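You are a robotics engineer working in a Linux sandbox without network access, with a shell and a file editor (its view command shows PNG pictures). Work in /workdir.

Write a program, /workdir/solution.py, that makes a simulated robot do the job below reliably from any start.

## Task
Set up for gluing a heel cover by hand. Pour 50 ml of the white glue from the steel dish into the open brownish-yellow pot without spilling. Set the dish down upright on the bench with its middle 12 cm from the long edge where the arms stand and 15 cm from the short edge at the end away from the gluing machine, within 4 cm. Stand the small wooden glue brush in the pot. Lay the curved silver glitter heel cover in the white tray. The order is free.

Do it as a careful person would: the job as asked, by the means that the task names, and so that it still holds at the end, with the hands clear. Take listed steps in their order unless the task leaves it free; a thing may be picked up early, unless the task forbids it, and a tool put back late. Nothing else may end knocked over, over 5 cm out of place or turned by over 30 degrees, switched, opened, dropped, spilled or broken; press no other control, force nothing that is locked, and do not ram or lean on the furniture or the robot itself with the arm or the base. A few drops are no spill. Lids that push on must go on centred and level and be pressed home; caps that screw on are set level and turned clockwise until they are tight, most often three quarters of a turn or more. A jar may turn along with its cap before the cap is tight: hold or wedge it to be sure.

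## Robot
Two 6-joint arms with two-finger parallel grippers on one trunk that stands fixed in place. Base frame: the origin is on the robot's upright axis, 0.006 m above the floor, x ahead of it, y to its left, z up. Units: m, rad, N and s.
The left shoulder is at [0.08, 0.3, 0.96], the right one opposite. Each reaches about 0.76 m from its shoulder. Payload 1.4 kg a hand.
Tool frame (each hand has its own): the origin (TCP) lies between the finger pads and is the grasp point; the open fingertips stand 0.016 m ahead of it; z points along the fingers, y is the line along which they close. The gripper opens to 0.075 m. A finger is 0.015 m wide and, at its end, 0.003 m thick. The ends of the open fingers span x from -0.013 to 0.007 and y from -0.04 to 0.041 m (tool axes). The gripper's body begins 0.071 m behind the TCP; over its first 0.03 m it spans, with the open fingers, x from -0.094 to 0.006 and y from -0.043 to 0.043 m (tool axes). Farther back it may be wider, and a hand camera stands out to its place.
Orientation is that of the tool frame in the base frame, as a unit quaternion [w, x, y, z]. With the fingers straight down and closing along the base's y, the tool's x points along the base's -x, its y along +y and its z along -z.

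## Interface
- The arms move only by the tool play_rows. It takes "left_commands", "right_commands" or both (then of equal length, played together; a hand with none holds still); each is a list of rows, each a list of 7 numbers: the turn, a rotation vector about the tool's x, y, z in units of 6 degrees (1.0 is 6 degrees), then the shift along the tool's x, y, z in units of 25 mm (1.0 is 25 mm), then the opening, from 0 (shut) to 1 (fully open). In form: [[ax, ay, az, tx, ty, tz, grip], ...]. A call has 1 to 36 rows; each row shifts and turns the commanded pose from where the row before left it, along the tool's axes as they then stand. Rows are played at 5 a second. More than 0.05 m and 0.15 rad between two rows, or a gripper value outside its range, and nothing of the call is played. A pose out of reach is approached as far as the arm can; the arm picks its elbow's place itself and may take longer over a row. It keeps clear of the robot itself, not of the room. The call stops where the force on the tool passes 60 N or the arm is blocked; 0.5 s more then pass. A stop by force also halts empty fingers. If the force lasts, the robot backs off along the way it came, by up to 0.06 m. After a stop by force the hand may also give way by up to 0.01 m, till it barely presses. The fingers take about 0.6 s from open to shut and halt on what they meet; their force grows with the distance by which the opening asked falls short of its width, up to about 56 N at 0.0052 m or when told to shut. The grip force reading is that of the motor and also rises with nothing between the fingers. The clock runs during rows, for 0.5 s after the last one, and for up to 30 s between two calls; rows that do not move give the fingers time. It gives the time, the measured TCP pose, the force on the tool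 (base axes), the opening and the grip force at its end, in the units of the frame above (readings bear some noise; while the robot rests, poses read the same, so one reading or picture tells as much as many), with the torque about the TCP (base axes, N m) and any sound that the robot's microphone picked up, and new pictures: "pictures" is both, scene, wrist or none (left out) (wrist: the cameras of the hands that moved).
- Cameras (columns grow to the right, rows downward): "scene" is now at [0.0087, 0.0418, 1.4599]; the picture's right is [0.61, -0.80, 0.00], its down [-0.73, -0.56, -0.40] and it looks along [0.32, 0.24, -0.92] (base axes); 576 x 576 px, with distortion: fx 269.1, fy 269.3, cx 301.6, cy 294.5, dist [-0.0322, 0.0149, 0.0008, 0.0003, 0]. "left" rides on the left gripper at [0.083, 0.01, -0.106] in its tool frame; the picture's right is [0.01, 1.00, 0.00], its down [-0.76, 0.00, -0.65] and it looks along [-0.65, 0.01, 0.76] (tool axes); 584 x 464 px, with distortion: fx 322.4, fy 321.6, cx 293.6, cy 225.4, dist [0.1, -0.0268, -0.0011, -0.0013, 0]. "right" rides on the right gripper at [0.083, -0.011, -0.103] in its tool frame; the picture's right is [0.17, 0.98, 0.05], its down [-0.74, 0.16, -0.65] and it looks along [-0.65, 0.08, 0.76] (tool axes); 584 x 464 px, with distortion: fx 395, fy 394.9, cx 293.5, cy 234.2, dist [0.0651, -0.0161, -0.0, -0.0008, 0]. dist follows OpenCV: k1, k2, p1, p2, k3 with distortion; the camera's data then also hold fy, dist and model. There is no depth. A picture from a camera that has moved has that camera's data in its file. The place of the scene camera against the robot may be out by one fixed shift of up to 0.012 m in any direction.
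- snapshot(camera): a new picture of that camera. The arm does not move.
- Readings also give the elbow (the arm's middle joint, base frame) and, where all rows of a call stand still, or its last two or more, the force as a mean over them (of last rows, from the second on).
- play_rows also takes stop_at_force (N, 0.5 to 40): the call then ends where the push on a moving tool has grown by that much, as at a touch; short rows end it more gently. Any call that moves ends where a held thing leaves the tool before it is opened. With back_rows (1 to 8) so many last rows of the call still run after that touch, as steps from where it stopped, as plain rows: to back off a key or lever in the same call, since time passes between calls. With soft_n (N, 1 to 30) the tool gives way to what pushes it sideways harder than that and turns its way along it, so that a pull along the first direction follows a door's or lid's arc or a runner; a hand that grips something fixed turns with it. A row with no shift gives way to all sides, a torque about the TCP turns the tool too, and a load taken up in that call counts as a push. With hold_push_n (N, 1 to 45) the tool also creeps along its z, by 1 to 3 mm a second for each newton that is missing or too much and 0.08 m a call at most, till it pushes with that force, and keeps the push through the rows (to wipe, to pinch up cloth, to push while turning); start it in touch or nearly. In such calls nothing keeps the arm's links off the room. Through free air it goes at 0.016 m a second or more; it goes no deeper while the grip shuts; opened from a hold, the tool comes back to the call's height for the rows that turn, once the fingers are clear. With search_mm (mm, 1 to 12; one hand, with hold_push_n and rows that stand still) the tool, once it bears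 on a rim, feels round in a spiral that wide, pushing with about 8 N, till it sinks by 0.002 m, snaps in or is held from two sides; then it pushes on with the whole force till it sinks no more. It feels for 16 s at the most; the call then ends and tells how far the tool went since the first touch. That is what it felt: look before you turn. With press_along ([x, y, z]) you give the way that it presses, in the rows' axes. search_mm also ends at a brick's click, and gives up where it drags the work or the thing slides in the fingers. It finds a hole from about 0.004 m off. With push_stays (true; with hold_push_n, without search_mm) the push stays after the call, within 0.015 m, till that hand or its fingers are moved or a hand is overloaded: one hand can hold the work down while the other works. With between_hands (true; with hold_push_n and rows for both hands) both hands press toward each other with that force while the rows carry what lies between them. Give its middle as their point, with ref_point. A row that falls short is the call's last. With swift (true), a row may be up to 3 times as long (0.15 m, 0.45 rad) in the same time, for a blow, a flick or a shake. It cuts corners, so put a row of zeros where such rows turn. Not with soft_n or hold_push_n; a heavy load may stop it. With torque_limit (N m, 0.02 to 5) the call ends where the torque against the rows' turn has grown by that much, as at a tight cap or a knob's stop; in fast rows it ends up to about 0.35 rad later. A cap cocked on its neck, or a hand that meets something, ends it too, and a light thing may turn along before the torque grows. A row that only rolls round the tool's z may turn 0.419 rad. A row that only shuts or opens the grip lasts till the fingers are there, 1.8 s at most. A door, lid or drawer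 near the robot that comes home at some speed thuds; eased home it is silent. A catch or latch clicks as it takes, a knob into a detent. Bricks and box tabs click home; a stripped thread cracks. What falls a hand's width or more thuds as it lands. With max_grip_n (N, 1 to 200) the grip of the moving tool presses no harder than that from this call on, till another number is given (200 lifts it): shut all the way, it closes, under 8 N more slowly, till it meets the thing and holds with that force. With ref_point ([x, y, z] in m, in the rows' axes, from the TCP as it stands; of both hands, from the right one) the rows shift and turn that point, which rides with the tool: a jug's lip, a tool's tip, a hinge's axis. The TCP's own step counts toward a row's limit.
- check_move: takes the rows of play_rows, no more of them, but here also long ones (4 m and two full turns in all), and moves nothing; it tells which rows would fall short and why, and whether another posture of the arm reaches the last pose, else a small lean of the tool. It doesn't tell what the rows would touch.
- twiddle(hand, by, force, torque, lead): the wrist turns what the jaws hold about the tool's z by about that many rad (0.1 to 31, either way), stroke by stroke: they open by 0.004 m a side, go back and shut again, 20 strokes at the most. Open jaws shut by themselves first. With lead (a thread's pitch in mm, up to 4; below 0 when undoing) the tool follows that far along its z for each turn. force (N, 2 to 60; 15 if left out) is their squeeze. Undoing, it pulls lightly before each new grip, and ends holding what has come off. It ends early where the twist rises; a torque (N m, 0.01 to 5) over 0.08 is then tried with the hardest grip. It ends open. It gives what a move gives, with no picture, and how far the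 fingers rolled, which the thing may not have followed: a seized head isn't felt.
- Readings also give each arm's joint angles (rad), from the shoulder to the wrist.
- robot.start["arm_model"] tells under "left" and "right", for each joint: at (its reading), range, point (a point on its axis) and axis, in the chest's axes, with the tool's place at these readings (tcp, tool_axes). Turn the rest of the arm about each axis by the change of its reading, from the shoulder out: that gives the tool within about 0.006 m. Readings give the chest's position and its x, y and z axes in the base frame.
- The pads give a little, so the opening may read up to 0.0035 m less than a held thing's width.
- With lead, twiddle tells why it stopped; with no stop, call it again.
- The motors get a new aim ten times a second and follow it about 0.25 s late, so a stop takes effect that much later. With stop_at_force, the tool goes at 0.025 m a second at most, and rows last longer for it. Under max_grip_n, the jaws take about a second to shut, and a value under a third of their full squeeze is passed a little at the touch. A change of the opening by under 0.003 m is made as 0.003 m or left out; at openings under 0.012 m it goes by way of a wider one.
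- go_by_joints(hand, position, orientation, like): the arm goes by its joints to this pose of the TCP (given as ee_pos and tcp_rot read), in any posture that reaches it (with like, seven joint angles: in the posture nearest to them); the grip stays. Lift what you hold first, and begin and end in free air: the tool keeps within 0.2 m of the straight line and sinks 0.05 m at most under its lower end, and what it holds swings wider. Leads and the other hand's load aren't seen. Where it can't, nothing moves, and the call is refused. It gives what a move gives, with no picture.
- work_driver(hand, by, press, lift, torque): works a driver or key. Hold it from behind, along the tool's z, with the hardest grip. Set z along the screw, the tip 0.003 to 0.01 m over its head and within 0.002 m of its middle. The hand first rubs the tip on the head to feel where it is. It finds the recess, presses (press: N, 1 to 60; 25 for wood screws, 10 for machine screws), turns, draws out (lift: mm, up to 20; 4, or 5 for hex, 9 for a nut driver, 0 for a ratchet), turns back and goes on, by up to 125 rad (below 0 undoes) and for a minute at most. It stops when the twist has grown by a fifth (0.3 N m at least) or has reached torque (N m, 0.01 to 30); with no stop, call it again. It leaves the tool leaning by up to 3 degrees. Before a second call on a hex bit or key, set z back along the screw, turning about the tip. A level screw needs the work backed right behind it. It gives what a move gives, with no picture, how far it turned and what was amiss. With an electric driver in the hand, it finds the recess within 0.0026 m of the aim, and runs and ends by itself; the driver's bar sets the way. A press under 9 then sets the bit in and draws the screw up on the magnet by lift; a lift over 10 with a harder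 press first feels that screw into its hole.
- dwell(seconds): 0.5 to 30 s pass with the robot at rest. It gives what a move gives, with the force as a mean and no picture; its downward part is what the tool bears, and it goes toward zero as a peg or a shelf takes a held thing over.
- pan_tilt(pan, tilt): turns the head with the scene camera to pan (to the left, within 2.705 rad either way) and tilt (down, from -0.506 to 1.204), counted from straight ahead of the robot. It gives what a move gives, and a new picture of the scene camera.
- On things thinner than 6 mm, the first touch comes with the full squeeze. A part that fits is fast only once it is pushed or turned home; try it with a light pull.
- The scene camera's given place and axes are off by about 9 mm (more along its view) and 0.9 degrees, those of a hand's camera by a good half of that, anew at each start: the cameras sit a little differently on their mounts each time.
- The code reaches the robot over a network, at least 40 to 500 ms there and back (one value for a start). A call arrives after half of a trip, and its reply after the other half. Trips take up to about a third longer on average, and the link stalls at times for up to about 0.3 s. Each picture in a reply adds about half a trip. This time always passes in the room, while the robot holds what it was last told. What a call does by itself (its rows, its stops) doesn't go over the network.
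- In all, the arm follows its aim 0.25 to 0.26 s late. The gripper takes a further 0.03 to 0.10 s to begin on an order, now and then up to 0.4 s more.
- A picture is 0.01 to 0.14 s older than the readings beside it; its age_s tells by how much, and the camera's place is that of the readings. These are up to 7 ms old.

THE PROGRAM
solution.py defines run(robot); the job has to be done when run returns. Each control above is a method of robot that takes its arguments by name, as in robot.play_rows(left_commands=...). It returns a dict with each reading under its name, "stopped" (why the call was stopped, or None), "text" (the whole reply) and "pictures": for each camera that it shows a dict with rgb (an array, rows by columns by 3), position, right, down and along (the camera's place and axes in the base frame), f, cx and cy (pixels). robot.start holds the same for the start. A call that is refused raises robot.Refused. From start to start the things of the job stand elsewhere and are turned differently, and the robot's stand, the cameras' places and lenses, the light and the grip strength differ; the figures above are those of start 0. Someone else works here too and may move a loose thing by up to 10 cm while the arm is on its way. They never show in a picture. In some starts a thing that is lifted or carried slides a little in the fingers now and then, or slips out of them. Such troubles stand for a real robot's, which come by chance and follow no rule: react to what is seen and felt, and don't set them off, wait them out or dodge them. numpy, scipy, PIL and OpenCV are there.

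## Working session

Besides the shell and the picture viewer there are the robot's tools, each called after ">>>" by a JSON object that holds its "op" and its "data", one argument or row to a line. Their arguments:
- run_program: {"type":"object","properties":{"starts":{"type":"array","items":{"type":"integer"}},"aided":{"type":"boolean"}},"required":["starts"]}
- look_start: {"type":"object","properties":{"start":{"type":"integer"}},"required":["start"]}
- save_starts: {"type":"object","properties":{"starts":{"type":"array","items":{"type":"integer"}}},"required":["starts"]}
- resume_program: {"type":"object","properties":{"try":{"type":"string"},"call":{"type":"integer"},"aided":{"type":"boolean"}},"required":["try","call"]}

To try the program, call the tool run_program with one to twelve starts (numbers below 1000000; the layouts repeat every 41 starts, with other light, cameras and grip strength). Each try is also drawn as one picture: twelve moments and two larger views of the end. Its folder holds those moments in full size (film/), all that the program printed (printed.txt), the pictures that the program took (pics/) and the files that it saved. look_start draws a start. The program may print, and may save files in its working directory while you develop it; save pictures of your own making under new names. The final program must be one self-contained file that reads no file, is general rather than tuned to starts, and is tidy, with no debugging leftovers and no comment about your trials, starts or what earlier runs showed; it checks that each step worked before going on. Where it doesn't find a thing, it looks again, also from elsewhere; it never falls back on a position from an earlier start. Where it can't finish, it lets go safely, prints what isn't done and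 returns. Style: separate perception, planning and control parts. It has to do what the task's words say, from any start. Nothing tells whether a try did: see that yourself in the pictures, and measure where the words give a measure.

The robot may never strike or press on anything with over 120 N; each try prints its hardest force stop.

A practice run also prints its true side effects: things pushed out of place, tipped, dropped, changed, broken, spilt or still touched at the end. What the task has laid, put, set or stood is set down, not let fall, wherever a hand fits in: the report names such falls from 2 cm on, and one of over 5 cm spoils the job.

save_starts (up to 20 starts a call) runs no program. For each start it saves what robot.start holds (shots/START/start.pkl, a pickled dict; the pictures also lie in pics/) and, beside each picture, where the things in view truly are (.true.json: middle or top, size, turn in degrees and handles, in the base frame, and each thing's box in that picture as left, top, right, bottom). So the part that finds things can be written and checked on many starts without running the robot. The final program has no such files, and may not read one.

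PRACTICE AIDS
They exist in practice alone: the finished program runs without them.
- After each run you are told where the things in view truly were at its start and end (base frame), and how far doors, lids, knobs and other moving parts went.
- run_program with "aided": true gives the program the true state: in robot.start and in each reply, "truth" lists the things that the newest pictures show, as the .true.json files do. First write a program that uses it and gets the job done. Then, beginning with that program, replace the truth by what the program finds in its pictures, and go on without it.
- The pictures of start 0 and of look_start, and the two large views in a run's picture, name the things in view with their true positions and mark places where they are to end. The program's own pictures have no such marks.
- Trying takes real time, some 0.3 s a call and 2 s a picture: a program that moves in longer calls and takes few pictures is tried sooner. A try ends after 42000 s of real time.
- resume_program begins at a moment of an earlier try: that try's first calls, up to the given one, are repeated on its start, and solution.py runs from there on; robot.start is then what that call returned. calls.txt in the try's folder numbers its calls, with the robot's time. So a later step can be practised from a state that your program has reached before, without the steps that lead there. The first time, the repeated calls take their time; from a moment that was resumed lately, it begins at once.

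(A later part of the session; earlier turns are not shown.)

```bash
cd /workdir && ls -la . src dev && wc -l src/* && cat src/00_head.py src/10_view.py
```

```text
.:
total 100
drwxr-xr-x 10 agent agent  4096 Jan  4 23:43 .
drwxr-xr-x 22 root  root   4096 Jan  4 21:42 ..
drwxr-xr-x  2 agent agent  4096 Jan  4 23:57 __pycache__
drwxr-xr-x  2 agent agent  4096 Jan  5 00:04 dev
drwxr-xr-x  2 agent agent  4096 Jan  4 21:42 pics
drwxr-xr-x 12 agent agent  4096 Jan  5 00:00 runs
drwxr-xr-x 42 agent agent  4096 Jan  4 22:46 shots
-rw-r--r--  1 agent agent 57474 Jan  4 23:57 solution.py
drwxr-xr-x  2 agent agent  4096 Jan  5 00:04 src
drwxr-xr-x  3 agent agent  4096 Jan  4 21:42 start0
drwxr-xr-x  2 agent agent  4096 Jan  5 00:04 tmp

dev:
total 120
drwxr-xr-x  2 agent agent 4096 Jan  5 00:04 .
drwxr-xr-x 10 agent agent 4096 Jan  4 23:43 ..
-rw-r--r--  1 agent agent 1388 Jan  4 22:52 ba.py
-rw-r--r--  1 agent agent 6054 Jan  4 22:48 base.py
-rwxr-xr-x  1 agent agent  161 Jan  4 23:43 build.sh
-rw-r--r--  1 agent agent 3194 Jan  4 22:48 e1.py
-rw-r--r--  1 agent agent 3759 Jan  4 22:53 e2.py
-rw-r--r--  1 agent agent 3091 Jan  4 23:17 e3.py
-rw-r--r--  1 agent agent 7309 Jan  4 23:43 e4.py
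-rw-r--r--  1 agent agent 5129 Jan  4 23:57 e5.py
-rw-r--r--  1 agent agent 2950 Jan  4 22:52 geo.py
-rw-r--r--  1 agent agent 3863 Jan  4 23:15 geo2.py
-rw-r--r--  1 agent agent 2358 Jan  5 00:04 lib.py
-rw-r--r--  1 agent agent  749 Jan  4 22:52 mont.py
-rw-r--r--  1 agent agent 1160 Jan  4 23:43 shim.py
-rw-r--r--  1 agent agent  410 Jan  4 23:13 show.py
-rw-r--r--  1 agent agent  569 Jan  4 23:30 t_fric.py
-rw-r--r--  1 agent agent 1485 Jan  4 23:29 t_hand.py
-rw-r--r--  1 agent agent  556 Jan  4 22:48 t_kin.py
-rw-r--r--  1 agent agent 1479 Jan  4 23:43 t_park.py
-rw-r--r--  1 agent agent 2229 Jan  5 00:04 t_plan.py
-rw-r--r--  1 agent agent  824 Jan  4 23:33 t_rect.py
-rw-r--r--  1 agent agent  945 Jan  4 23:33 t_s.py
-rw-r--r--  1 agent agent 1344 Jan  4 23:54 t_scene.py
-rw-r--r--  1 agent agent  583 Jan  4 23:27 t_tips.py
-rw-r--r--  1 agent agent 1251 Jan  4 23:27 t_ves.py
-rw-r--r--  1 agent agent 2185 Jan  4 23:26 tips.py

src:
total 84
drwxr-xr-x  2 agent agent  4096 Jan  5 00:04 .
drwxr-xr-x 10 agent agent  4096 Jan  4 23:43 ..
-rw-r--r--  1 agent agent  3630 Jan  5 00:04 00_head.py
-rw-r--r--  1 agent agent  6466 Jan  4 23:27 10_view.py
-rw-r--r--  1 agent agent 11236 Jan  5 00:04 20_vessel.py
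-rw-r--r--  1 agent agent  9643 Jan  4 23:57 30_flat.py
-rw-r--r--  1 agent agent  6442 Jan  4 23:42 40_kin.py
-rw-r--r--  1 agent agent  6608 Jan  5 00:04 50_room.py
-rw-r--r--  1 agent agent 12213 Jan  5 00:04 60_plans.py
-rw-r--r--  1 agent agent  5717 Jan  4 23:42 70_arm.py
-rw-r--r--  1 agent agent  2409 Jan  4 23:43 80_scene.py
  131 src/00_head.py
  135 src/10_view.py
  231 src/20_vessel.py
  189 src/30_flat.py
  128 src/40_kin.py
  135 src/50_room.py
  241 src/60_plans.py
  129 src/70_arm.py
   53 src/80_scene.py
 1372 total
"""Sets up a bench for gluing a heel cover.

The right hand lays the cover in the tray, pours 50 ml of glue from the dish
into the pot, sets the dish down by the bench's corner and stands the brush in
the pot.  The head camera finds things roughly, the hand cameras measure them.

Parts: geometry, perception, planning, control, and the job that joins them.
"""
import copy
import itertools
import math
from collections import namedtuple
from math import radians

import cv2
import numpy as np
from scipy.optimize import brentq, least_squares, minimize
from scipy.spatial.transform import Rotation

# What the task asks for (ml, m).
POUR_ML = 50.0
GOAL_FROM_FRONT = 0.12
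GOAL_FROM_END = 0.15

# Nominal shapes (m); their common scale is measured.
Shape = namedtuple("Shape", "name top foot height wall depth")
DISH = Shape("dish", top=0.0505, foot=0.0380, height=0.041, wall=0.0010, depth=0.0385)
POT = Shape("pot", top=0.0360, foot=0.0330, height=0.085, wall=0.0020, depth=0.082)
TRAY_SIZE = np.array([0.170, 0.100, 0.030])
BRUSH_LENGTH = 0.115
BRUSH_RADIUS = 0.005
BENCH_HEIGHT = 0.75     # a first guess only
STRIP_WIDTH = 0.267     # bare wood between the bench's front edge and the mat

FULL_OPENING = 0.075


class Trouble(Exception):
    """A step could not be done as planned."""


# =============================================================================
# Geometry
# =============================================================================
UP = np.array([0.0, 0.0, 1.0])
FLAT = np.array([1.0, 1.0, 0.0])
FINGERS_DOWN = np.diag([-1.0, 1.0, -1.0])


def unit(v):
    return np.asarray(v, float) / np.linalg.norm(v, axis=-1, keepdims=True)


def turn(vector):
    """Rotation matrix of a rotation vector."""
    return cv2.Rodrigues(np.asarray(vector, float))[0]


def turn_vector(matrix):
    return Rotation.from_matrix(matrix).as_rotvec()


def turn_x(angle):
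    return turn([angle, 0, 0])


def turn_y(angle):
    return turn([0, angle, 0])


def turn_z(angle):
    return turn([0, 0, angle])


def angle_between(a, b):
    return math.atan2(np.linalg.norm(np.cross(a, b)), np.dot(a, b))


def turn_onto(a, b):
    """The least rotation that takes direction a to direction b."""
    axis = np.cross(a, b)
    return turn(axis / max(np.linalg.norm(axis), 1e-12) * angle_between(a, b))


def heading(angle):
    return np.array([math.cos(angle), math.sin(angle), 0.0])


def bearing(v):
    return math.atan2(v[1], v[0])


def apart(a, b):
    """Horizontal distance."""
    return math.hypot(a[0] - b[0], a[1] - b[1])


class Pose(namedtuple("Pose", "p R")):
    """A place and a set of axes."""

    def __matmul__(self, other):
        return Pose(self.p + self.R @ other.p, self.R @ other.R)

    def inverse(self):
        return Pose(-self.R.T @ self.p, self.R.T)

    def to_world(self, points):
        return np.asarray(points, float) @ self.R.T + self.p

    def to_local(self, points):
        return (np.asarray(points, float) - self.p) @ self.R

    def shifted(self, by):
        return Pose(self.p + by, self.R)

    def raised(self, by):
        return Pose(self.p + UP * by, self.R)

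    def turned(self, rotation, about):
        return Pose(about + rotation @ (self.p - about), rotation @ self.R)

    def toward(self, other, share):
        return Pose(self.p + (other.p - self.p) * share,
                    self.R @ turn(turn_vector(self.R.T @ other.R) * share))

    def gap(self, other):
        """Distance and angle to another pose."""
        cosine = (np.trace(self.R.T @ other.R) - 1) / 2
        return np.linalg.norm(other.p - self.p), math.acos(min(1.0, max(-1.0, cosine)))


# =============================================================================
# Perception
# =============================================================================
def sample(image, pixels):
    pixels = np.asarray(pixels, np.float32)
    flat = pixels.reshape(-1, pixels.shape[-2], 2)
    values = cv2.remap(image, flat[..., 0], flat[..., 1], cv2.INTER_LINEAR,
                       borderMode=cv2.BORDER_REPLICATE)
    return values.reshape(pixels.shape[:-1] + image.shape[2:])


def blur(image, sigma):
    return cv2.GaussianBlur(np.asarray(image, np.float32), (0, 0), sigma)


def disc(radius):
    size = 2 * int(round(radius)) + 1
    return cv2.getStructuringElement(cv2.MORPH_ELLIPSE, (size, size))


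def morph(mask, operation, radius):
    return cv2.morphologyEx(mask.astype(np.uint8), operation, disc(radius)) > 0


def blobs(mask, least):
    """The connected parts of a mask with at least so many cells, largest first."""
    count, labels, stats, _ = cv2.connectedComponentsWithStats(mask.astype(np.uint8))
    order = sorted(range(1, count), key=lambda i: -stats[i, cv2.CC_STAT_AREA])
    return [labels == i for i in order if stats[i, cv2.CC_STAT_AREA] >= least]


def tones(rgb):
    """Lightness, redness and blueness as logarithms, so a colour cast is an offset."""
    log = np.log(np.asarray(rgb, np.float32) + 6)
    return np.stack([log[..., 1], log[..., 0] - log[..., 1], log[..., 2] - log[..., 1]], -1)


class View:
    """A picture with its camera's pose and lens."""

    def __init__(self, picture):
        self.rgb = np.ascontiguousarray(picture["rgb"], np.uint8)
        left, _, right = np.linalg.svd(np.array([picture[k] for k in ("right", "down", "along")]).T)
        self.pose = Pose(np.array(picture["position"], float), left @ right)
        self.lens = np.array([[picture["f"], 0, picture["cx"]],
                              [0, picture.get("fy", picture["f"]), picture["cy"]], [0, 0, 1.0]])
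        self.dist = np.array(picture.get("dist", np.zeros(5)), float)
        self.hidden = np.zeros(self.rgb.shape[:2], np.uint8)    # where the robot is in the way

    def project(self, points):
        local = self.pose.to_local(points)
        depth = np.maximum(local[..., 2], 1e-3)
        x, y = local[..., 0] / depth, local[..., 1] / depth
        k1, k2, p1, p2, k3 = self.dist
        square = x * x + y * y
        r2 = np.minimum(square, 3.5)
        gain = 1 + r2 * (k1 + r2 * (k2 + r2 * k3))
        near = square < 3.5
        u = x * gain + near * (2 * p1 * x * y + p2 * (r2 + 2 * x * x))
        v = y * gain + near * (p1 * (r2 + 2 * y * y) + 2 * p2 * x * y)
        pixels = np.stack([u, v], -1) * np.diag(self.lens)[:2] + self.lens[:2, 2]
        return np.clip(pixels, -5000, 5000)

    def rays(self, pixels):
        flat = cv2.undistortPoints(np.asarray(pixels, float).reshape(-1, 1, 2), self.lens, self.dist)
        return unit(np.c_[flat[:, 0], np.ones(len(flat))] @ self.pose.R.T)

    def shows(self, pixels):
        """Whether pixels lie in the picture and not behind the robot."""
        size = np.array(self.rgb.shape[1::-1])
        inside = ((pixels > 2) & (pixels < size - 3)).all(-1)
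        return inside & (sample(self.hidden, pixels) == 0)

    def hide(self, points):
        """Mark the outline of a convex body as being in the way."""
        hull = cv2.convexHull(self.project(points).astype(np.int32))
        cv2.fillConvexPoly(self.hidden, hull, 255)

    def at_height(self, point, z):
        """Where the line of sight through a point meets the height z."""
        ray = point - self.pose.p
        return self.pose.p + ray * (z - self.pose.p[2]) / ray[2]


# ---- the fingertips ---------------------------------------------------------
TIP_AHEAD = 0.016
TIP_CORNER = np.array([0.004, 0.0018, TIP_AHEAD])   # in tool axes, beyond half the opening
FINGER_EDGE = np.array([(-2.4, 16), (-2.6, 6), (-1.2, 0), (1.2, 0), (4.4, 6), (7.6, 12),
                        (10.2, 16), (16, 24), (-2.4, 24)]) * 1e-3


def find_fingertip(view, tool, opening, side):
    """The pixel at which one finger ends, or None."""
    cell = 0.00025
    corner = TIP_CORNER * [1, side, 1] + [0, side * opening / 2, 0]
    across, back = np.meshgrid(np.arange(-120, 120) * cell, np.arange(-90, 150) * cell)
    grid = corner + across[..., None] * [0, side, 0] + back[..., None] * unit([-0.82, 0, -0.57])
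    pixels = view.project(tool.to_world(grid))
    light = np.log(blur(sample(view.rgb, pixels).max(2), 1.2) + 8)
    slope = [cv2.Sobel(light, -1, 1, 0), cv2.Sobel(light, -1, 0, 1)]
    slope = [s / (np.hypot(*slope) + 0.25) for s in slope]
    finger = np.ones((70, 100), np.float32)
    cv2.fillPoly(finger, [np.round(FINGER_EDGE / cell + [50, 10]).astype(np.int32)], 0.0)
    edge = [cv2.Sobel(blur(finger, 1.2), -1, 1, 0), cv2.Sobel(blur(finger, 1.2), -1, 0, 1)]
    match = sum(cv2.matchTemplate(s, e, cv2.TM_CCORR) for s, e in zip(slope, edge))
    row, column = np.add(np.unravel_index(match.argmax(), match.shape), (10, 50))
    # From inside the finger, follow the dark run outward until it ends.
    row, column = row + 40, column + 5
    dark = np.median(light[row - 4:row + 12, column - 4:column + 4])
    bright = np.percentile(light[max(row - 65, 0):row - 42, column - 20:column + 10], 30)
    if bright - dark < 0.25:
        return None
    body = morph(light < math.log((math.exp(dark) + math.exp(bright)) / 2), cv2.MORPH_OPEN, 3)
    body[row + 12:], body[:, :column - 30], body[:, column + 35:] = False, False, False
    part = next((b for b in blobs(body, 200) if b[row:row + 12, column].any()), None)
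    if part is None:
        return None
    rows, columns = np.nonzero(part)
    end = rows < rows.min() + 4
    if np.ptp(columns[rows < rows.min() + 12]) > 30 or abs(rows.min() + 40 - row) > 28:
        return None
    return pixels[rows.min(), int(round(columns[end].mean()))]


def camera_offset(view, tool, opening):
    """How far a hand camera sits from its given place (tool axes), or None."""
    tips = [find_fingertip(view, tool, opening, side) for side in (-1, 1)]
    if any(tip is None for tip in tips):
        return None
    corners = np.array([TIP_CORNER * [1, s, 1] + [0, s * opening / 2, 0] for s in (-1, 1)])
    fit = least_squares(lambda d: (view.project(tool.to_world(corners - d)) - tips).ravel(),
                        np.zeros(3), x_scale=0.001)
    return fit.x if abs(fit.fun).max() < 2.5 and np.linalg.norm(fit.x) < 0.018 else None
```

```bash
cd /workdir && cat src/20_vessel.py src/30_flat.py
```

```text
# ---- the dish and the pot ---------------------------------------------------
RIM, SIDE, GLUE = range(3)      # kinds of edge


class Vessel:
    """An open, tapered, round vessel: the middle of its rim, its axis and its glue level."""

    def __init__(self, shape, scale, centre, axis=UP, level=None):
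        self.shape, self.scale = shape, scale
        self.centre, self.axis = np.array(centre, float), unit(axis)
        self.level = level          # the glue's depth under the rim, at scale 1

    @property
    def p(self):
        return self.centre

    @property
    def foot(self):
        return self.centre - self.axis * self.height

    @property
    def radius(self):
        return self.shape.top * self.scale

    @property
    def height(self):
        return self.shape.height * self.scale

    @property
    def flare(self):
        return (self.shape.top - self.shape.foot) / self.shape.height

    @property
    def frame(self):
        return Pose(self.centre, turn_onto(UP, self.axis))

    def but(self, **changes):
        other = copy.copy(self)
        other.__dict__.update(changes)
        return other

    def carried(self, pose):
        return self.but(centre=pose.to_world(self.centre), axis=pose.R @ self.axis)

    def rescaled(self, scale, eye):
        """The vessel of another size that looks the same from the eye."""
        return self.but(scale=scale, centre=eye + (self.centre - eye) * scale / self.scale)

    def wall(self, angle, depth, inset=0.0):
        """Points on the wall, by their angle round the axis and depth under the rim."""
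        angle, depth = np.broadcast_arrays(angle, depth)
        radius = self.shape.top - inset - self.flare * depth
        local = np.stack([radius * np.cos(angle), radius * np.sin(angle), -depth], -1)
        return self.frame.to_world(local * self.scale)

    def hull(self, margin=0.0, count=16):
        angle = np.linspace(0, 2 * np.pi, count, endpoint=False)
        depth = np.array([-margin, self.shape.height / 2, self.shape.height + margin])
        return self.wall(angle[:, None], depth, -margin).reshape(-1, 3)

    def _under(self, surface):
        """ml under a surface, given as its height over the rim along one diameter."""
        inner = self.shape.top - self.shape.wall
        x, y = np.meshgrid(*[np.linspace(-inner, inner, 121)] * 2)
        floor = np.maximum(-self.shape.depth, (np.hypot(x, y) - inner) / self.flare)
        return np.maximum(surface(x / inner) - floor, 0).mean() * (2 * inner * 121 / 120) ** 2 \
            * self.scale ** 3 * 1e6

    def content(self):
        """ml of glue in it."""
        return self._under(lambda x: -self.level)

    def capacity(self, tilt, head=0.0):
        """ml that stay in it at a tilt, if the glue stands `head` over the lip."""
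        inner = self.shape.top - self.shape.wall
        return self._under(lambda x: (x - 1) * inner * math.tan(tilt) + head / math.cos(tilt))

    def edges(self, eye):
        """The edges seen from the eye: rows of kind, angle, depth and the way that the edge runs."""
        eye = self.frame.to_local(eye) / self.scale
        top, height = self.shape.top, self.shape.height
        angle = np.linspace(0, 2 * np.pi, 120, endpoint=False)
        out = np.c_[np.cos(angle), np.sin(angle)]
        facing = out @ eye[:2] - top - self.flare * eye[2]      # > 0 where the outside shows
        rows = [(RIM, a, 0, 0.01, 0) for a in (angle[facing < 0] if self.shape is POT else angle)]
        if self.shape is POT and facing.max() > 0:
            rows += [(SIDE, a, height, 0.01, 0) for a in angle[facing > 0]]
            spread = math.acos((top + self.flare * eye[2]) / np.linalg.norm(eye[:2]))
            rows += [(SIDE, bearing(eye) + s * spread, d, 0, -s * 0.0004)
                     for s in (-1, 1) for d in np.linspace(0.05, 0.95, 18) * height]
        if self.level is not None and eye[2] > 0:
            shore = out * (top - self.shape.wall - self.flare * self.level)
            through = shore + (eye[:2] - shore) * self.level / (eye[2] + self.level)
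            clear = np.linalg.norm(through, axis=1) < top - 0.004
            rows += [(GLUE, a, 0, 0.01, 0) for a in angle[clear]]
        return np.array(rows)

    def trace(self, view, edges, up=None):
        """Pixels and outward normals of edges; the glue lies square to `up`, else to the axis."""
        kind, angle, depth, by_angle, by_depth = edges.T
        angle, depth = np.r_[angle, angle + by_angle], np.r_[depth, depth + by_depth]
        glue = np.tile(kind == GLUE, 2)
        if glue.any():
            normal = UP if up is None else up @ self.frame.R
            lean = (normal[0] * np.cos(angle) + normal[1] * np.sin(angle)) / normal[2]
            shore = (self.level + lean * (self.shape.top - self.shape.wall)) / (1 + lean * self.flare)
            depth = np.where(glue, shore, depth)
        here, ahead = np.split(view.project(self.wall(angle, depth, glue * self.shape.wall)), 2)
        along = unit(ahead - here)
        return here, np.c_[-along[:, 1], along[:, 0]]


class VesselFinder:
    """Fits a vessel's outline to the edges in a view."""

    def __init__(self, view):
        self.view = view
        self.tone = tones(blur(view.rgb, 0.6))
        self.colour = blur(view.rgb, 0.6) / 255

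    def contrast(self, vessel, kind, pixels, normals, step):
        """How much the picture looks like each edge there, from 0 to 1."""
        inner = sample(self.colour, pixels - normals * step)
        outer = sample(self.colour, pixels + normals * step)
        change = inner - outer
        if vessel.shape is POT:
            rim = (change[..., 0] * 0.7 - change[..., 2]) * 2.5
        else:
            rim = np.linalg.norm(change, axis=-1) * 0.5 + abs(change[..., 0] - change[..., 2])
        value = np.maximum(np.where(kind == GLUE, change.mean(-1), rim), 0)
        return value / (value + 0.05) * self.view.shows(pixels)

    def search(self, guess, reach, up):
        """Slide and size the outline in the picture to where it fits best."""
        view, eye = self.view, self.view.pose.p
        distance = np.linalg.norm(guess.centre - eye)
        edges = guess.edges(eye)[::3]
        pixels, normals = guess.trace(view, edges, up)
        middle = view.project(guess.centre)
        span = reach / distance * view.lens[0, 0]
        step = max(1.5, span / 22)
        shifts = np.array(list(itertools.product(np.arange(-span, span + step, step), repeat=2)))
        best = (-1, None, None)
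        for size in np.linspace(-1, 1, 7) * min(0.09, reach / distance) + 1:
            moved = middle + (pixels - middle) * size + shifts[:, None]
            score = self.contrast(guess, edges[:, 0], moved, normals, step + 0.5).mean(1)
            score *= 0.5 + self.filled(guess, middle, size, shifts)
            if score.max() > best[0]:
                best = (score.max(), shifts[score.argmax()], size)
        return guess.but(centre=eye + view.rays(middle + best[1])[0] * distance / best[2])

    def filled(self, guess, middle, size, shifts):
        """The share of the outline's inside that has the vessel's colour."""
        inside = guess.wall(np.linspace(0, 2 * np.pi, 12, endpoint=False), 0.0, guess.shape.top * 0.45)
        pixels = middle + (self.view.project(inside) - middle) * size + shifts[:, None]
        tone = sample(self.tone, pixels) - np.median(self.tone[self.view.hidden == 0], axis=0)
        if guess.shape is POT:
            return (tone[..., 2] < -0.4).mean(1)
        return ((tone[..., 0] > -0.1) & (tone[..., 2] > -0.15)).mean(1)

    def find(self, guess, reach=0.03, up=None, lean=radians(6)):
        """The vessel near a guess, or None.  Its axis may differ by about `lean`."""
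        if not self.view.shows(self.view.project(guess.hull())).any():
            return None
        vessel = self.search(guess, reach, up)
        if reach > 0.012:
            vessel = self.search(vessel, 0.008, up)
        size = vessel.radius / np.linalg.norm(vessel.centre - self.view.pose.p) * self.view.lens[0, 0]
        for width in np.minimum((6, 5, 4, 3, 2, 2), max(size * 0.1, 2)):
            edges = vessel.edges(self.view.pose.p)
            pixels, normals = vessel.trace(self.view, edges, up)
            shown = self.view.shows(pixels)
            offsets = np.arange(-width, width + 0.01, 0.125)
            strength = self.contrast(vessel, edges[:, 0], pixels + offsets[:, None, None] * normals,
                                     normals, 1.2)
            peak = (strength * (1 - 0.15 * (offsets[:, None] / 6) ** 2)).argmax(0)
            good = shown & (strength.max(0) > 0.2) & (abs(offsets[peak]) < width - 0.2)
            if good.sum() < 30:
                return None
            seen = pixels + offsets[peak, None] * normals
            vessel, miss = self.settle(vessel, guess, lean, up, edges[good], seen[good], normals[good])
        vessel.support = (miss < 1.0).sum() / max(shown.sum(), 0.6 * len(edges))
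        vessel.shore = (miss < 1.0)[edges[good, 0] == GLUE].sum() / 120
        return vessel if vessel.support > 0.5 else None

    def settle(self, vessel, guess, lean, up, edges, seen, normals):
        """The least-squares fit of a vessel to edge pixels, and how far it misses each."""
        axes = vessel.frame.R[:, :2]

        def changed(x):
            level = None if vessel.level is None else vessel.level + x[5] * 1e-3
            return vessel.but(centre=vessel.centre + x[:3] * 1e-3,
                              axis=unit(vessel.axis + axes @ x[3:5] * 0.01), level=level)

        def misses(x):
            return ((changed(x).trace(self.view, edges, up)[0] - seen) * normals).sum(1)

        def residuals(x):
            miss = misses(x)
            return np.r_[miss / (1 + (miss / 0.7) ** 2) ** 0.375,
                         (changed(x).axis - guess.axis) / lean, x[5] * 0.02]

        x = least_squares(residuals, np.zeros(6), method="lm", max_nfev=100, xtol=1e-3).x
        return changed(x), abs(misses(x))

    def find_level(self, vessel, up=None):
        """The depth at which the glue's edge shows best on the wall."""
        levels = np.arange(0.3, 1.0, 0.01) * vessel.shape.depth
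        scores = []
        for level in levels:
            trial = vessel.but(level=level)
            edges = trial.edges(self.view.pose.p)
            edges = edges[edges[:, 0] == GLUE]
            if len(edges) < 8:
                scores.append(0)
                continue
            pixels, normals = trial.trace(self.view, edges, up)
            scores.append(self.contrast(trial, edges[:, 0], pixels, normals, 1.5).sum() / (len(edges) + 20))
        return levels[np.argmax(scores)]

    def find_filled(self, guess, reach=0.03, up=None, lean=radians(6)):
        """As `find`, for a vessel whose glue level is not known."""
        found = []
        for level in (guess.level, None):
            vessel = self.find(guess.but(level=level), reach, up, lean)
            if vessel is not None:
                found.append(self.find(vessel.but(level=self.find_level(vessel, up)), 0.003, up, lean))
        found = [v for v in found if v is not None and v.shore > 0.12]
        return max(found, key=lambda v: v.support, default=None)


# ---- things that lie flat ---------------------------------------------------
def mirrored(half, flip):
    """A closed outline from one half of it."""
    half = np.array(half, float) * 1e-3
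    return np.vstack([half, half[::-1] * flip, half[:1]])


def paleness(tone):
    return np.maximum(tone @ np.float32([0.3, -1.0, 1.0]), -0.05)


def yellowness(tone):
    return np.maximum(tone @ np.float32([0.3, 0.0, -1.0]), -0.05)


# Outlines run anticlockwise (mm).  The brush's head is toward +x, the cover's back toward +y.
Pattern = namedtuple("Pattern", "name outline height feature")
COVER = Pattern("heel cover", mirrored(
    [(0, -14.5), (20, -16.5), (40, -22), (73, -30), (79, -19), (80, -8), (60, 2), (40, 9), (20, 13),
     (0, 14.5)], [-1, 1]), 0.001, paleness)
BRUSH = Pattern("brush", mirrored(
    [(-57.5, -3), (-30, -4.8), (0, -4.6), (13, -3.8), (14, -7.5), (31, -7.5), (57.5, -9.5)],
    [1, -1]), BRUSH_RADIUS, yellowness)
TRAY = Pattern("tray", mirrored(
    [(-85, -38), (-82, -46), (-73, -50), (73, -50), (82, -46), (85, -38)], [1, -1]), TRAY_SIZE[2], paleness)

Sighting = namedtuple("Sighting", "pose size score")


def along_outline(outline, spacing):
    """Evenly spaced points of an outline and its inward normals there."""
    run = np.r_[0, np.cumsum(np.linalg.norm(np.diff(outline, axis=0), axis=1))]
    marks = np.linspace(0, run[-1], int(run[-1] / spacing) + 2)
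    points = np.c_[np.interp(marks, run, outline[:, 0]), np.interp(marks, run, outline[:, 1])]
    return (points[1:] + points[:-1]) / 2, unit(np.diff(points, axis=0)) @ [[0, 1], [-1, 0]]


class Chart:
    """A view redrawn from above, as if all that it shows lay in one level plane."""

    def __init__(self, view, frame, xs, ys, cell):
        self.frame, self.cell, self.corner = frame, cell, np.array([xs[0], ys[0]])
        self.x, self.y = np.meshgrid(np.arange(*xs, cell), np.arange(*ys, cell))
        self.points = frame.to_world(np.stack([self.x, self.y, 0 * self.x], -1))
        pixels = view.project(self.points)
        self.shown = view.shows(pixels)
        self.tone = tones(sample(blur(view.rgb, 0.6), pixels))

    def slopes(self, feature, soft=0.15):
        """The feature's gradient, with all clear edges of about unit length."""
        smooth = blur(feature, 1.0)
        slope = np.stack([cv2.Sobel(smooth, -1, 1, 0), cv2.Sobel(smooth, -1, 0, 1)], -1)
        weight = morph(self.shown, cv2.MORPH_ERODE, 1) / (np.linalg.norm(slope, axis=-1) + soft)
        return (slope * weight[..., None]).astype(np.float32)

    def match(self, outline, slopes, angles, allowed=True):
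        """Where an outline, higher inside than outside, best follows the slopes."""
        points, normals = along_outline(outline, self.cell)
        half = int(np.linalg.norm(points, axis=1).max() / self.cell) + 1
        best = (-1.0,)
        for angle in angles:
            spin = turn_z(angle)[:2, :2].T
            columns, rows = (np.round(points @ spin / self.cell).astype(int) + half).T
            kernel = np.zeros((2 * half + 1, 2 * half + 1, 2), np.float32)
            np.add.at(kernel, (rows, columns), normals @ spin)
            score = allowed * sum(cv2.filter2D(slopes[..., i], -1, kernel[..., i],
                                               borderType=cv2.BORDER_CONSTANT) for i in range(2))
            at = score.argmax()
            best = max(best, (score.flat[at], self.x.flat[at], self.y.flat[at], angle))

        def cells(x):
            return (points @ turn_z(x[2])[:2, :2].T * x[3] + x[:2] - self.corner) / self.cell

        def agreement(x):
            return (sample(slopes, cells(x)) * (normals @ turn_z(x[2])[:2, :2].T)).sum(1).mean()

        start = np.r_[best[1:], 1.0]
        steps = np.vstack([np.zeros(4), np.diag([self.cell, self.cell, 0.03, 0.03])])
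        x = minimize(lambda x: 4 * (x[3] - 1) ** 2 - agreement(x), start, method="Nelder-Mead",
                     options=dict(initial_simplex=start + steps, xatol=2e-4, fatol=1e-3)).x
        shown = sample(self.shown.astype(np.float32), cells(x)).mean()
        return Sighting(self.frame @ Pose(np.r_[x[:2], 0], turn_z(x[2])), x[3],
                        agreement(x) / max(shown, 0.7))


class Bench(namedtuple("Bench", "frame scale")):
    """The bench top.  Its frame is at the front corner away from the machine, y to the back."""

    @property
    def z(self):
        return self.frame.p[2]

    @property
    def strip(self):
        return STRIP_WIDTH * self.scale

    @property
    def goal(self):
        return self.frame.to_world([-GOAL_FROM_END, GOAL_FROM_FRONT, 0])

    def chart(self, view, height, near=None, reach=0.0):
        """A chart of the bare strip, or of a part of it, with tones taken against the wood's."""
        middle = self.frame.to_world([-0.5, 0.15, 0]) if near is None else near
        cell = np.clip(0.7 * np.linalg.norm(middle - view.pose.p) / view.lens[0, 0], 0.0015, 0.0025)
        x, y, _ = self.frame.to_local(middle)
        wide, deep = (0.6, 0.28) if near is None else (reach, reach)
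        chart = Chart(view, self.frame.raised(height), (x - wide, x + wide), (y - deep, y + deep), cell)
        bare = chart.tone[chart.shown & (chart.y > 0) & (chart.y < self.strip) & (chart.x < 0)]
        if len(bare) < 500:
            return None
        warmth = bare[:, 1] - bare[:, 2]
        chart.tone -= np.median(bare[warmth >= np.percentile(warmth, 25)], axis=0)
        return chart


def find_flat(view, bench, pattern, near=None, reach=0.12):
    """The pose of a flat thing on the bench, or None."""
    chart = bench.chart(view, pattern.height * bench.scale, near, reach + 0.1)
    if chart is None:
        return None
    chart.shown &= (chart.y > -0.06) & (chart.x < -0.005)
    found = chart.match(pattern.outline * bench.scale, chart.slopes(pattern.feature(chart.tone)),
                        np.radians(np.arange(0, 180 if pattern is TRAY else 360, 5)),
                        (chart.y > -0.015) & (chart.x < -0.04))
    return found


def find_edge(chart, axis, around, span):
    """Where, near a guess, the colour changes along a whole straight line of the chart."""
    tone, shown = (a if axis == 0 else a.swapaxes(0, 1) for a in (chart.tone, chart.shown))
    across, along = (chart.x[0], chart.y[:, 0]) if axis == 0 else (chart.y[:, 0], chart.x[0])
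    rows = (along > span[0]) & (along < span[1])
    smooth = cv2.blur(tone[rows], (1, 9)) * np.float32([0.5, 2, 2])
    step = np.linalg.norm(smooth[:, 4:] - smooth[:, :-4], axis=-1)
    step *= shown[rows, 4:] & shown[rows, :-4]
    strength = (step / (step + 0.15)).mean(0) * np.exp(-((across[2:-2] - around) / 0.03) ** 2)
    peak = slice(max(strength.argmax() - 2, 0), strength.argmax() + 3)
    return np.average(across[2:-2][peak], weights=strength[peak] ** 4 + 1e-12)


def find_bench(view):
    """The bench, from the corner of its white mat and its own edges, or None."""
    chart = Chart(view, Pose(UP * BENCH_HEIGHT, np.eye(3)), (0.1, 1.5), (-0.8, 0.7), 0.005)
    usual, bright = np.percentile(chart.tone[chart.shown, 0], [40, 97])
    white = np.clip(((chart.tone[..., 0] - usual) / (bright - usual) - 0.3) * 2, 0, 1) * chart.shown
    middle = np.array([-0.2, 0.1])
    corner = np.array([(-0.6, 0.0), (0.0, 0.0), (0.0, 0.45)]) - middle
    mat = chart.match(corner, chart.slopes(white, 0.8), np.radians(np.arange(-135, 0, 1.5)),
                      blur(white, 12) > 0.15)
    if mat.score < 0.3:
        return None
    frame = mat.pose @ Pose(np.r_[-middle * mat.size - [0, STRIP_WIDTH], 0], np.eye(3))
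    chart = Chart(view, frame, (-0.65, 0.1), (-0.1, 0.36), 0.002)
    front, back = (find_edge(chart, 1, y, (-0.6, -0.02)) for y in (0.0, STRIP_WIDTH))
    corner = frame.to_world([find_edge(chart, 0, 0.005, (0.02, 0.24)), front, 0])
    # A larger bench is also higher, so the strip's apparent width gives both.
    eye = view.pose.p[2]
    size = (back - front) / STRIP_WIDTH / (eye - BENCH_HEIGHT)
    scale = size * eye / (1 + size * BENCH_HEIGHT)
    return Bench(Pose(view.at_height(corner, BENCH_HEIGHT * scale), frame.R), scale)


def find_vessel(view, bench, shape, near=None, reach=0.12):
    """A vessel that stands on the bench, found by its colour and then its outline, or None."""
    chart = bench.chart(view, shape.height * bench.scale * 0.6, near, reach + 0.05)
    if chart is None:
        return None
    if shape is POT:
        like = np.clip(-chart.tone[..., 2] / 0.8, 0, 1) * (chart.tone[..., 0] < 0.15) * chart.shown
    else:
        like = np.clip(paleness(chart.tone) / 0.25, 0, 1) * chart.shown
    inner, outer = (cv2.filter2D(like, -1, kernel / kernel.sum())
                    for kernel in (disc(shape.top * 0.95 / chart.cell), disc(shape.top * 1.5 / chart.cell)))
    score = (inner - outer) * ((chart.y > 0) & (chart.y < bench.strip + 0.05) & (chart.x < 0))
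    finder, found = VesselFinder(view), []
    while score.max() > 0.1 and len(found) < 5:
        spot = chart.points.reshape(-1, 3)[score.argmax()]
        score[np.linalg.norm(chart.points - spot, axis=-1) < 0.06] = 0
        guess = Vessel(shape, bench.scale, spot + UP * shape.height * bench.scale * 0.4,
                       level=0.022 if shape is DISH else None)
        vessel = finder.find_filled(guess, 0.025) if shape is DISH else finder.find(guess, 0.025)
        if vessel and abs(vessel.centre[2] - guess.centre[2]) > 0.12 * (view.pose.p[2] - bench.z):
            vessel = None
        if vessel and vessel.support > 0.85:
            return vessel
        found.append(vessel)
    return max((v for v in found if v and v.support > 0.68), key=lambda v: v.support, default=None)
```

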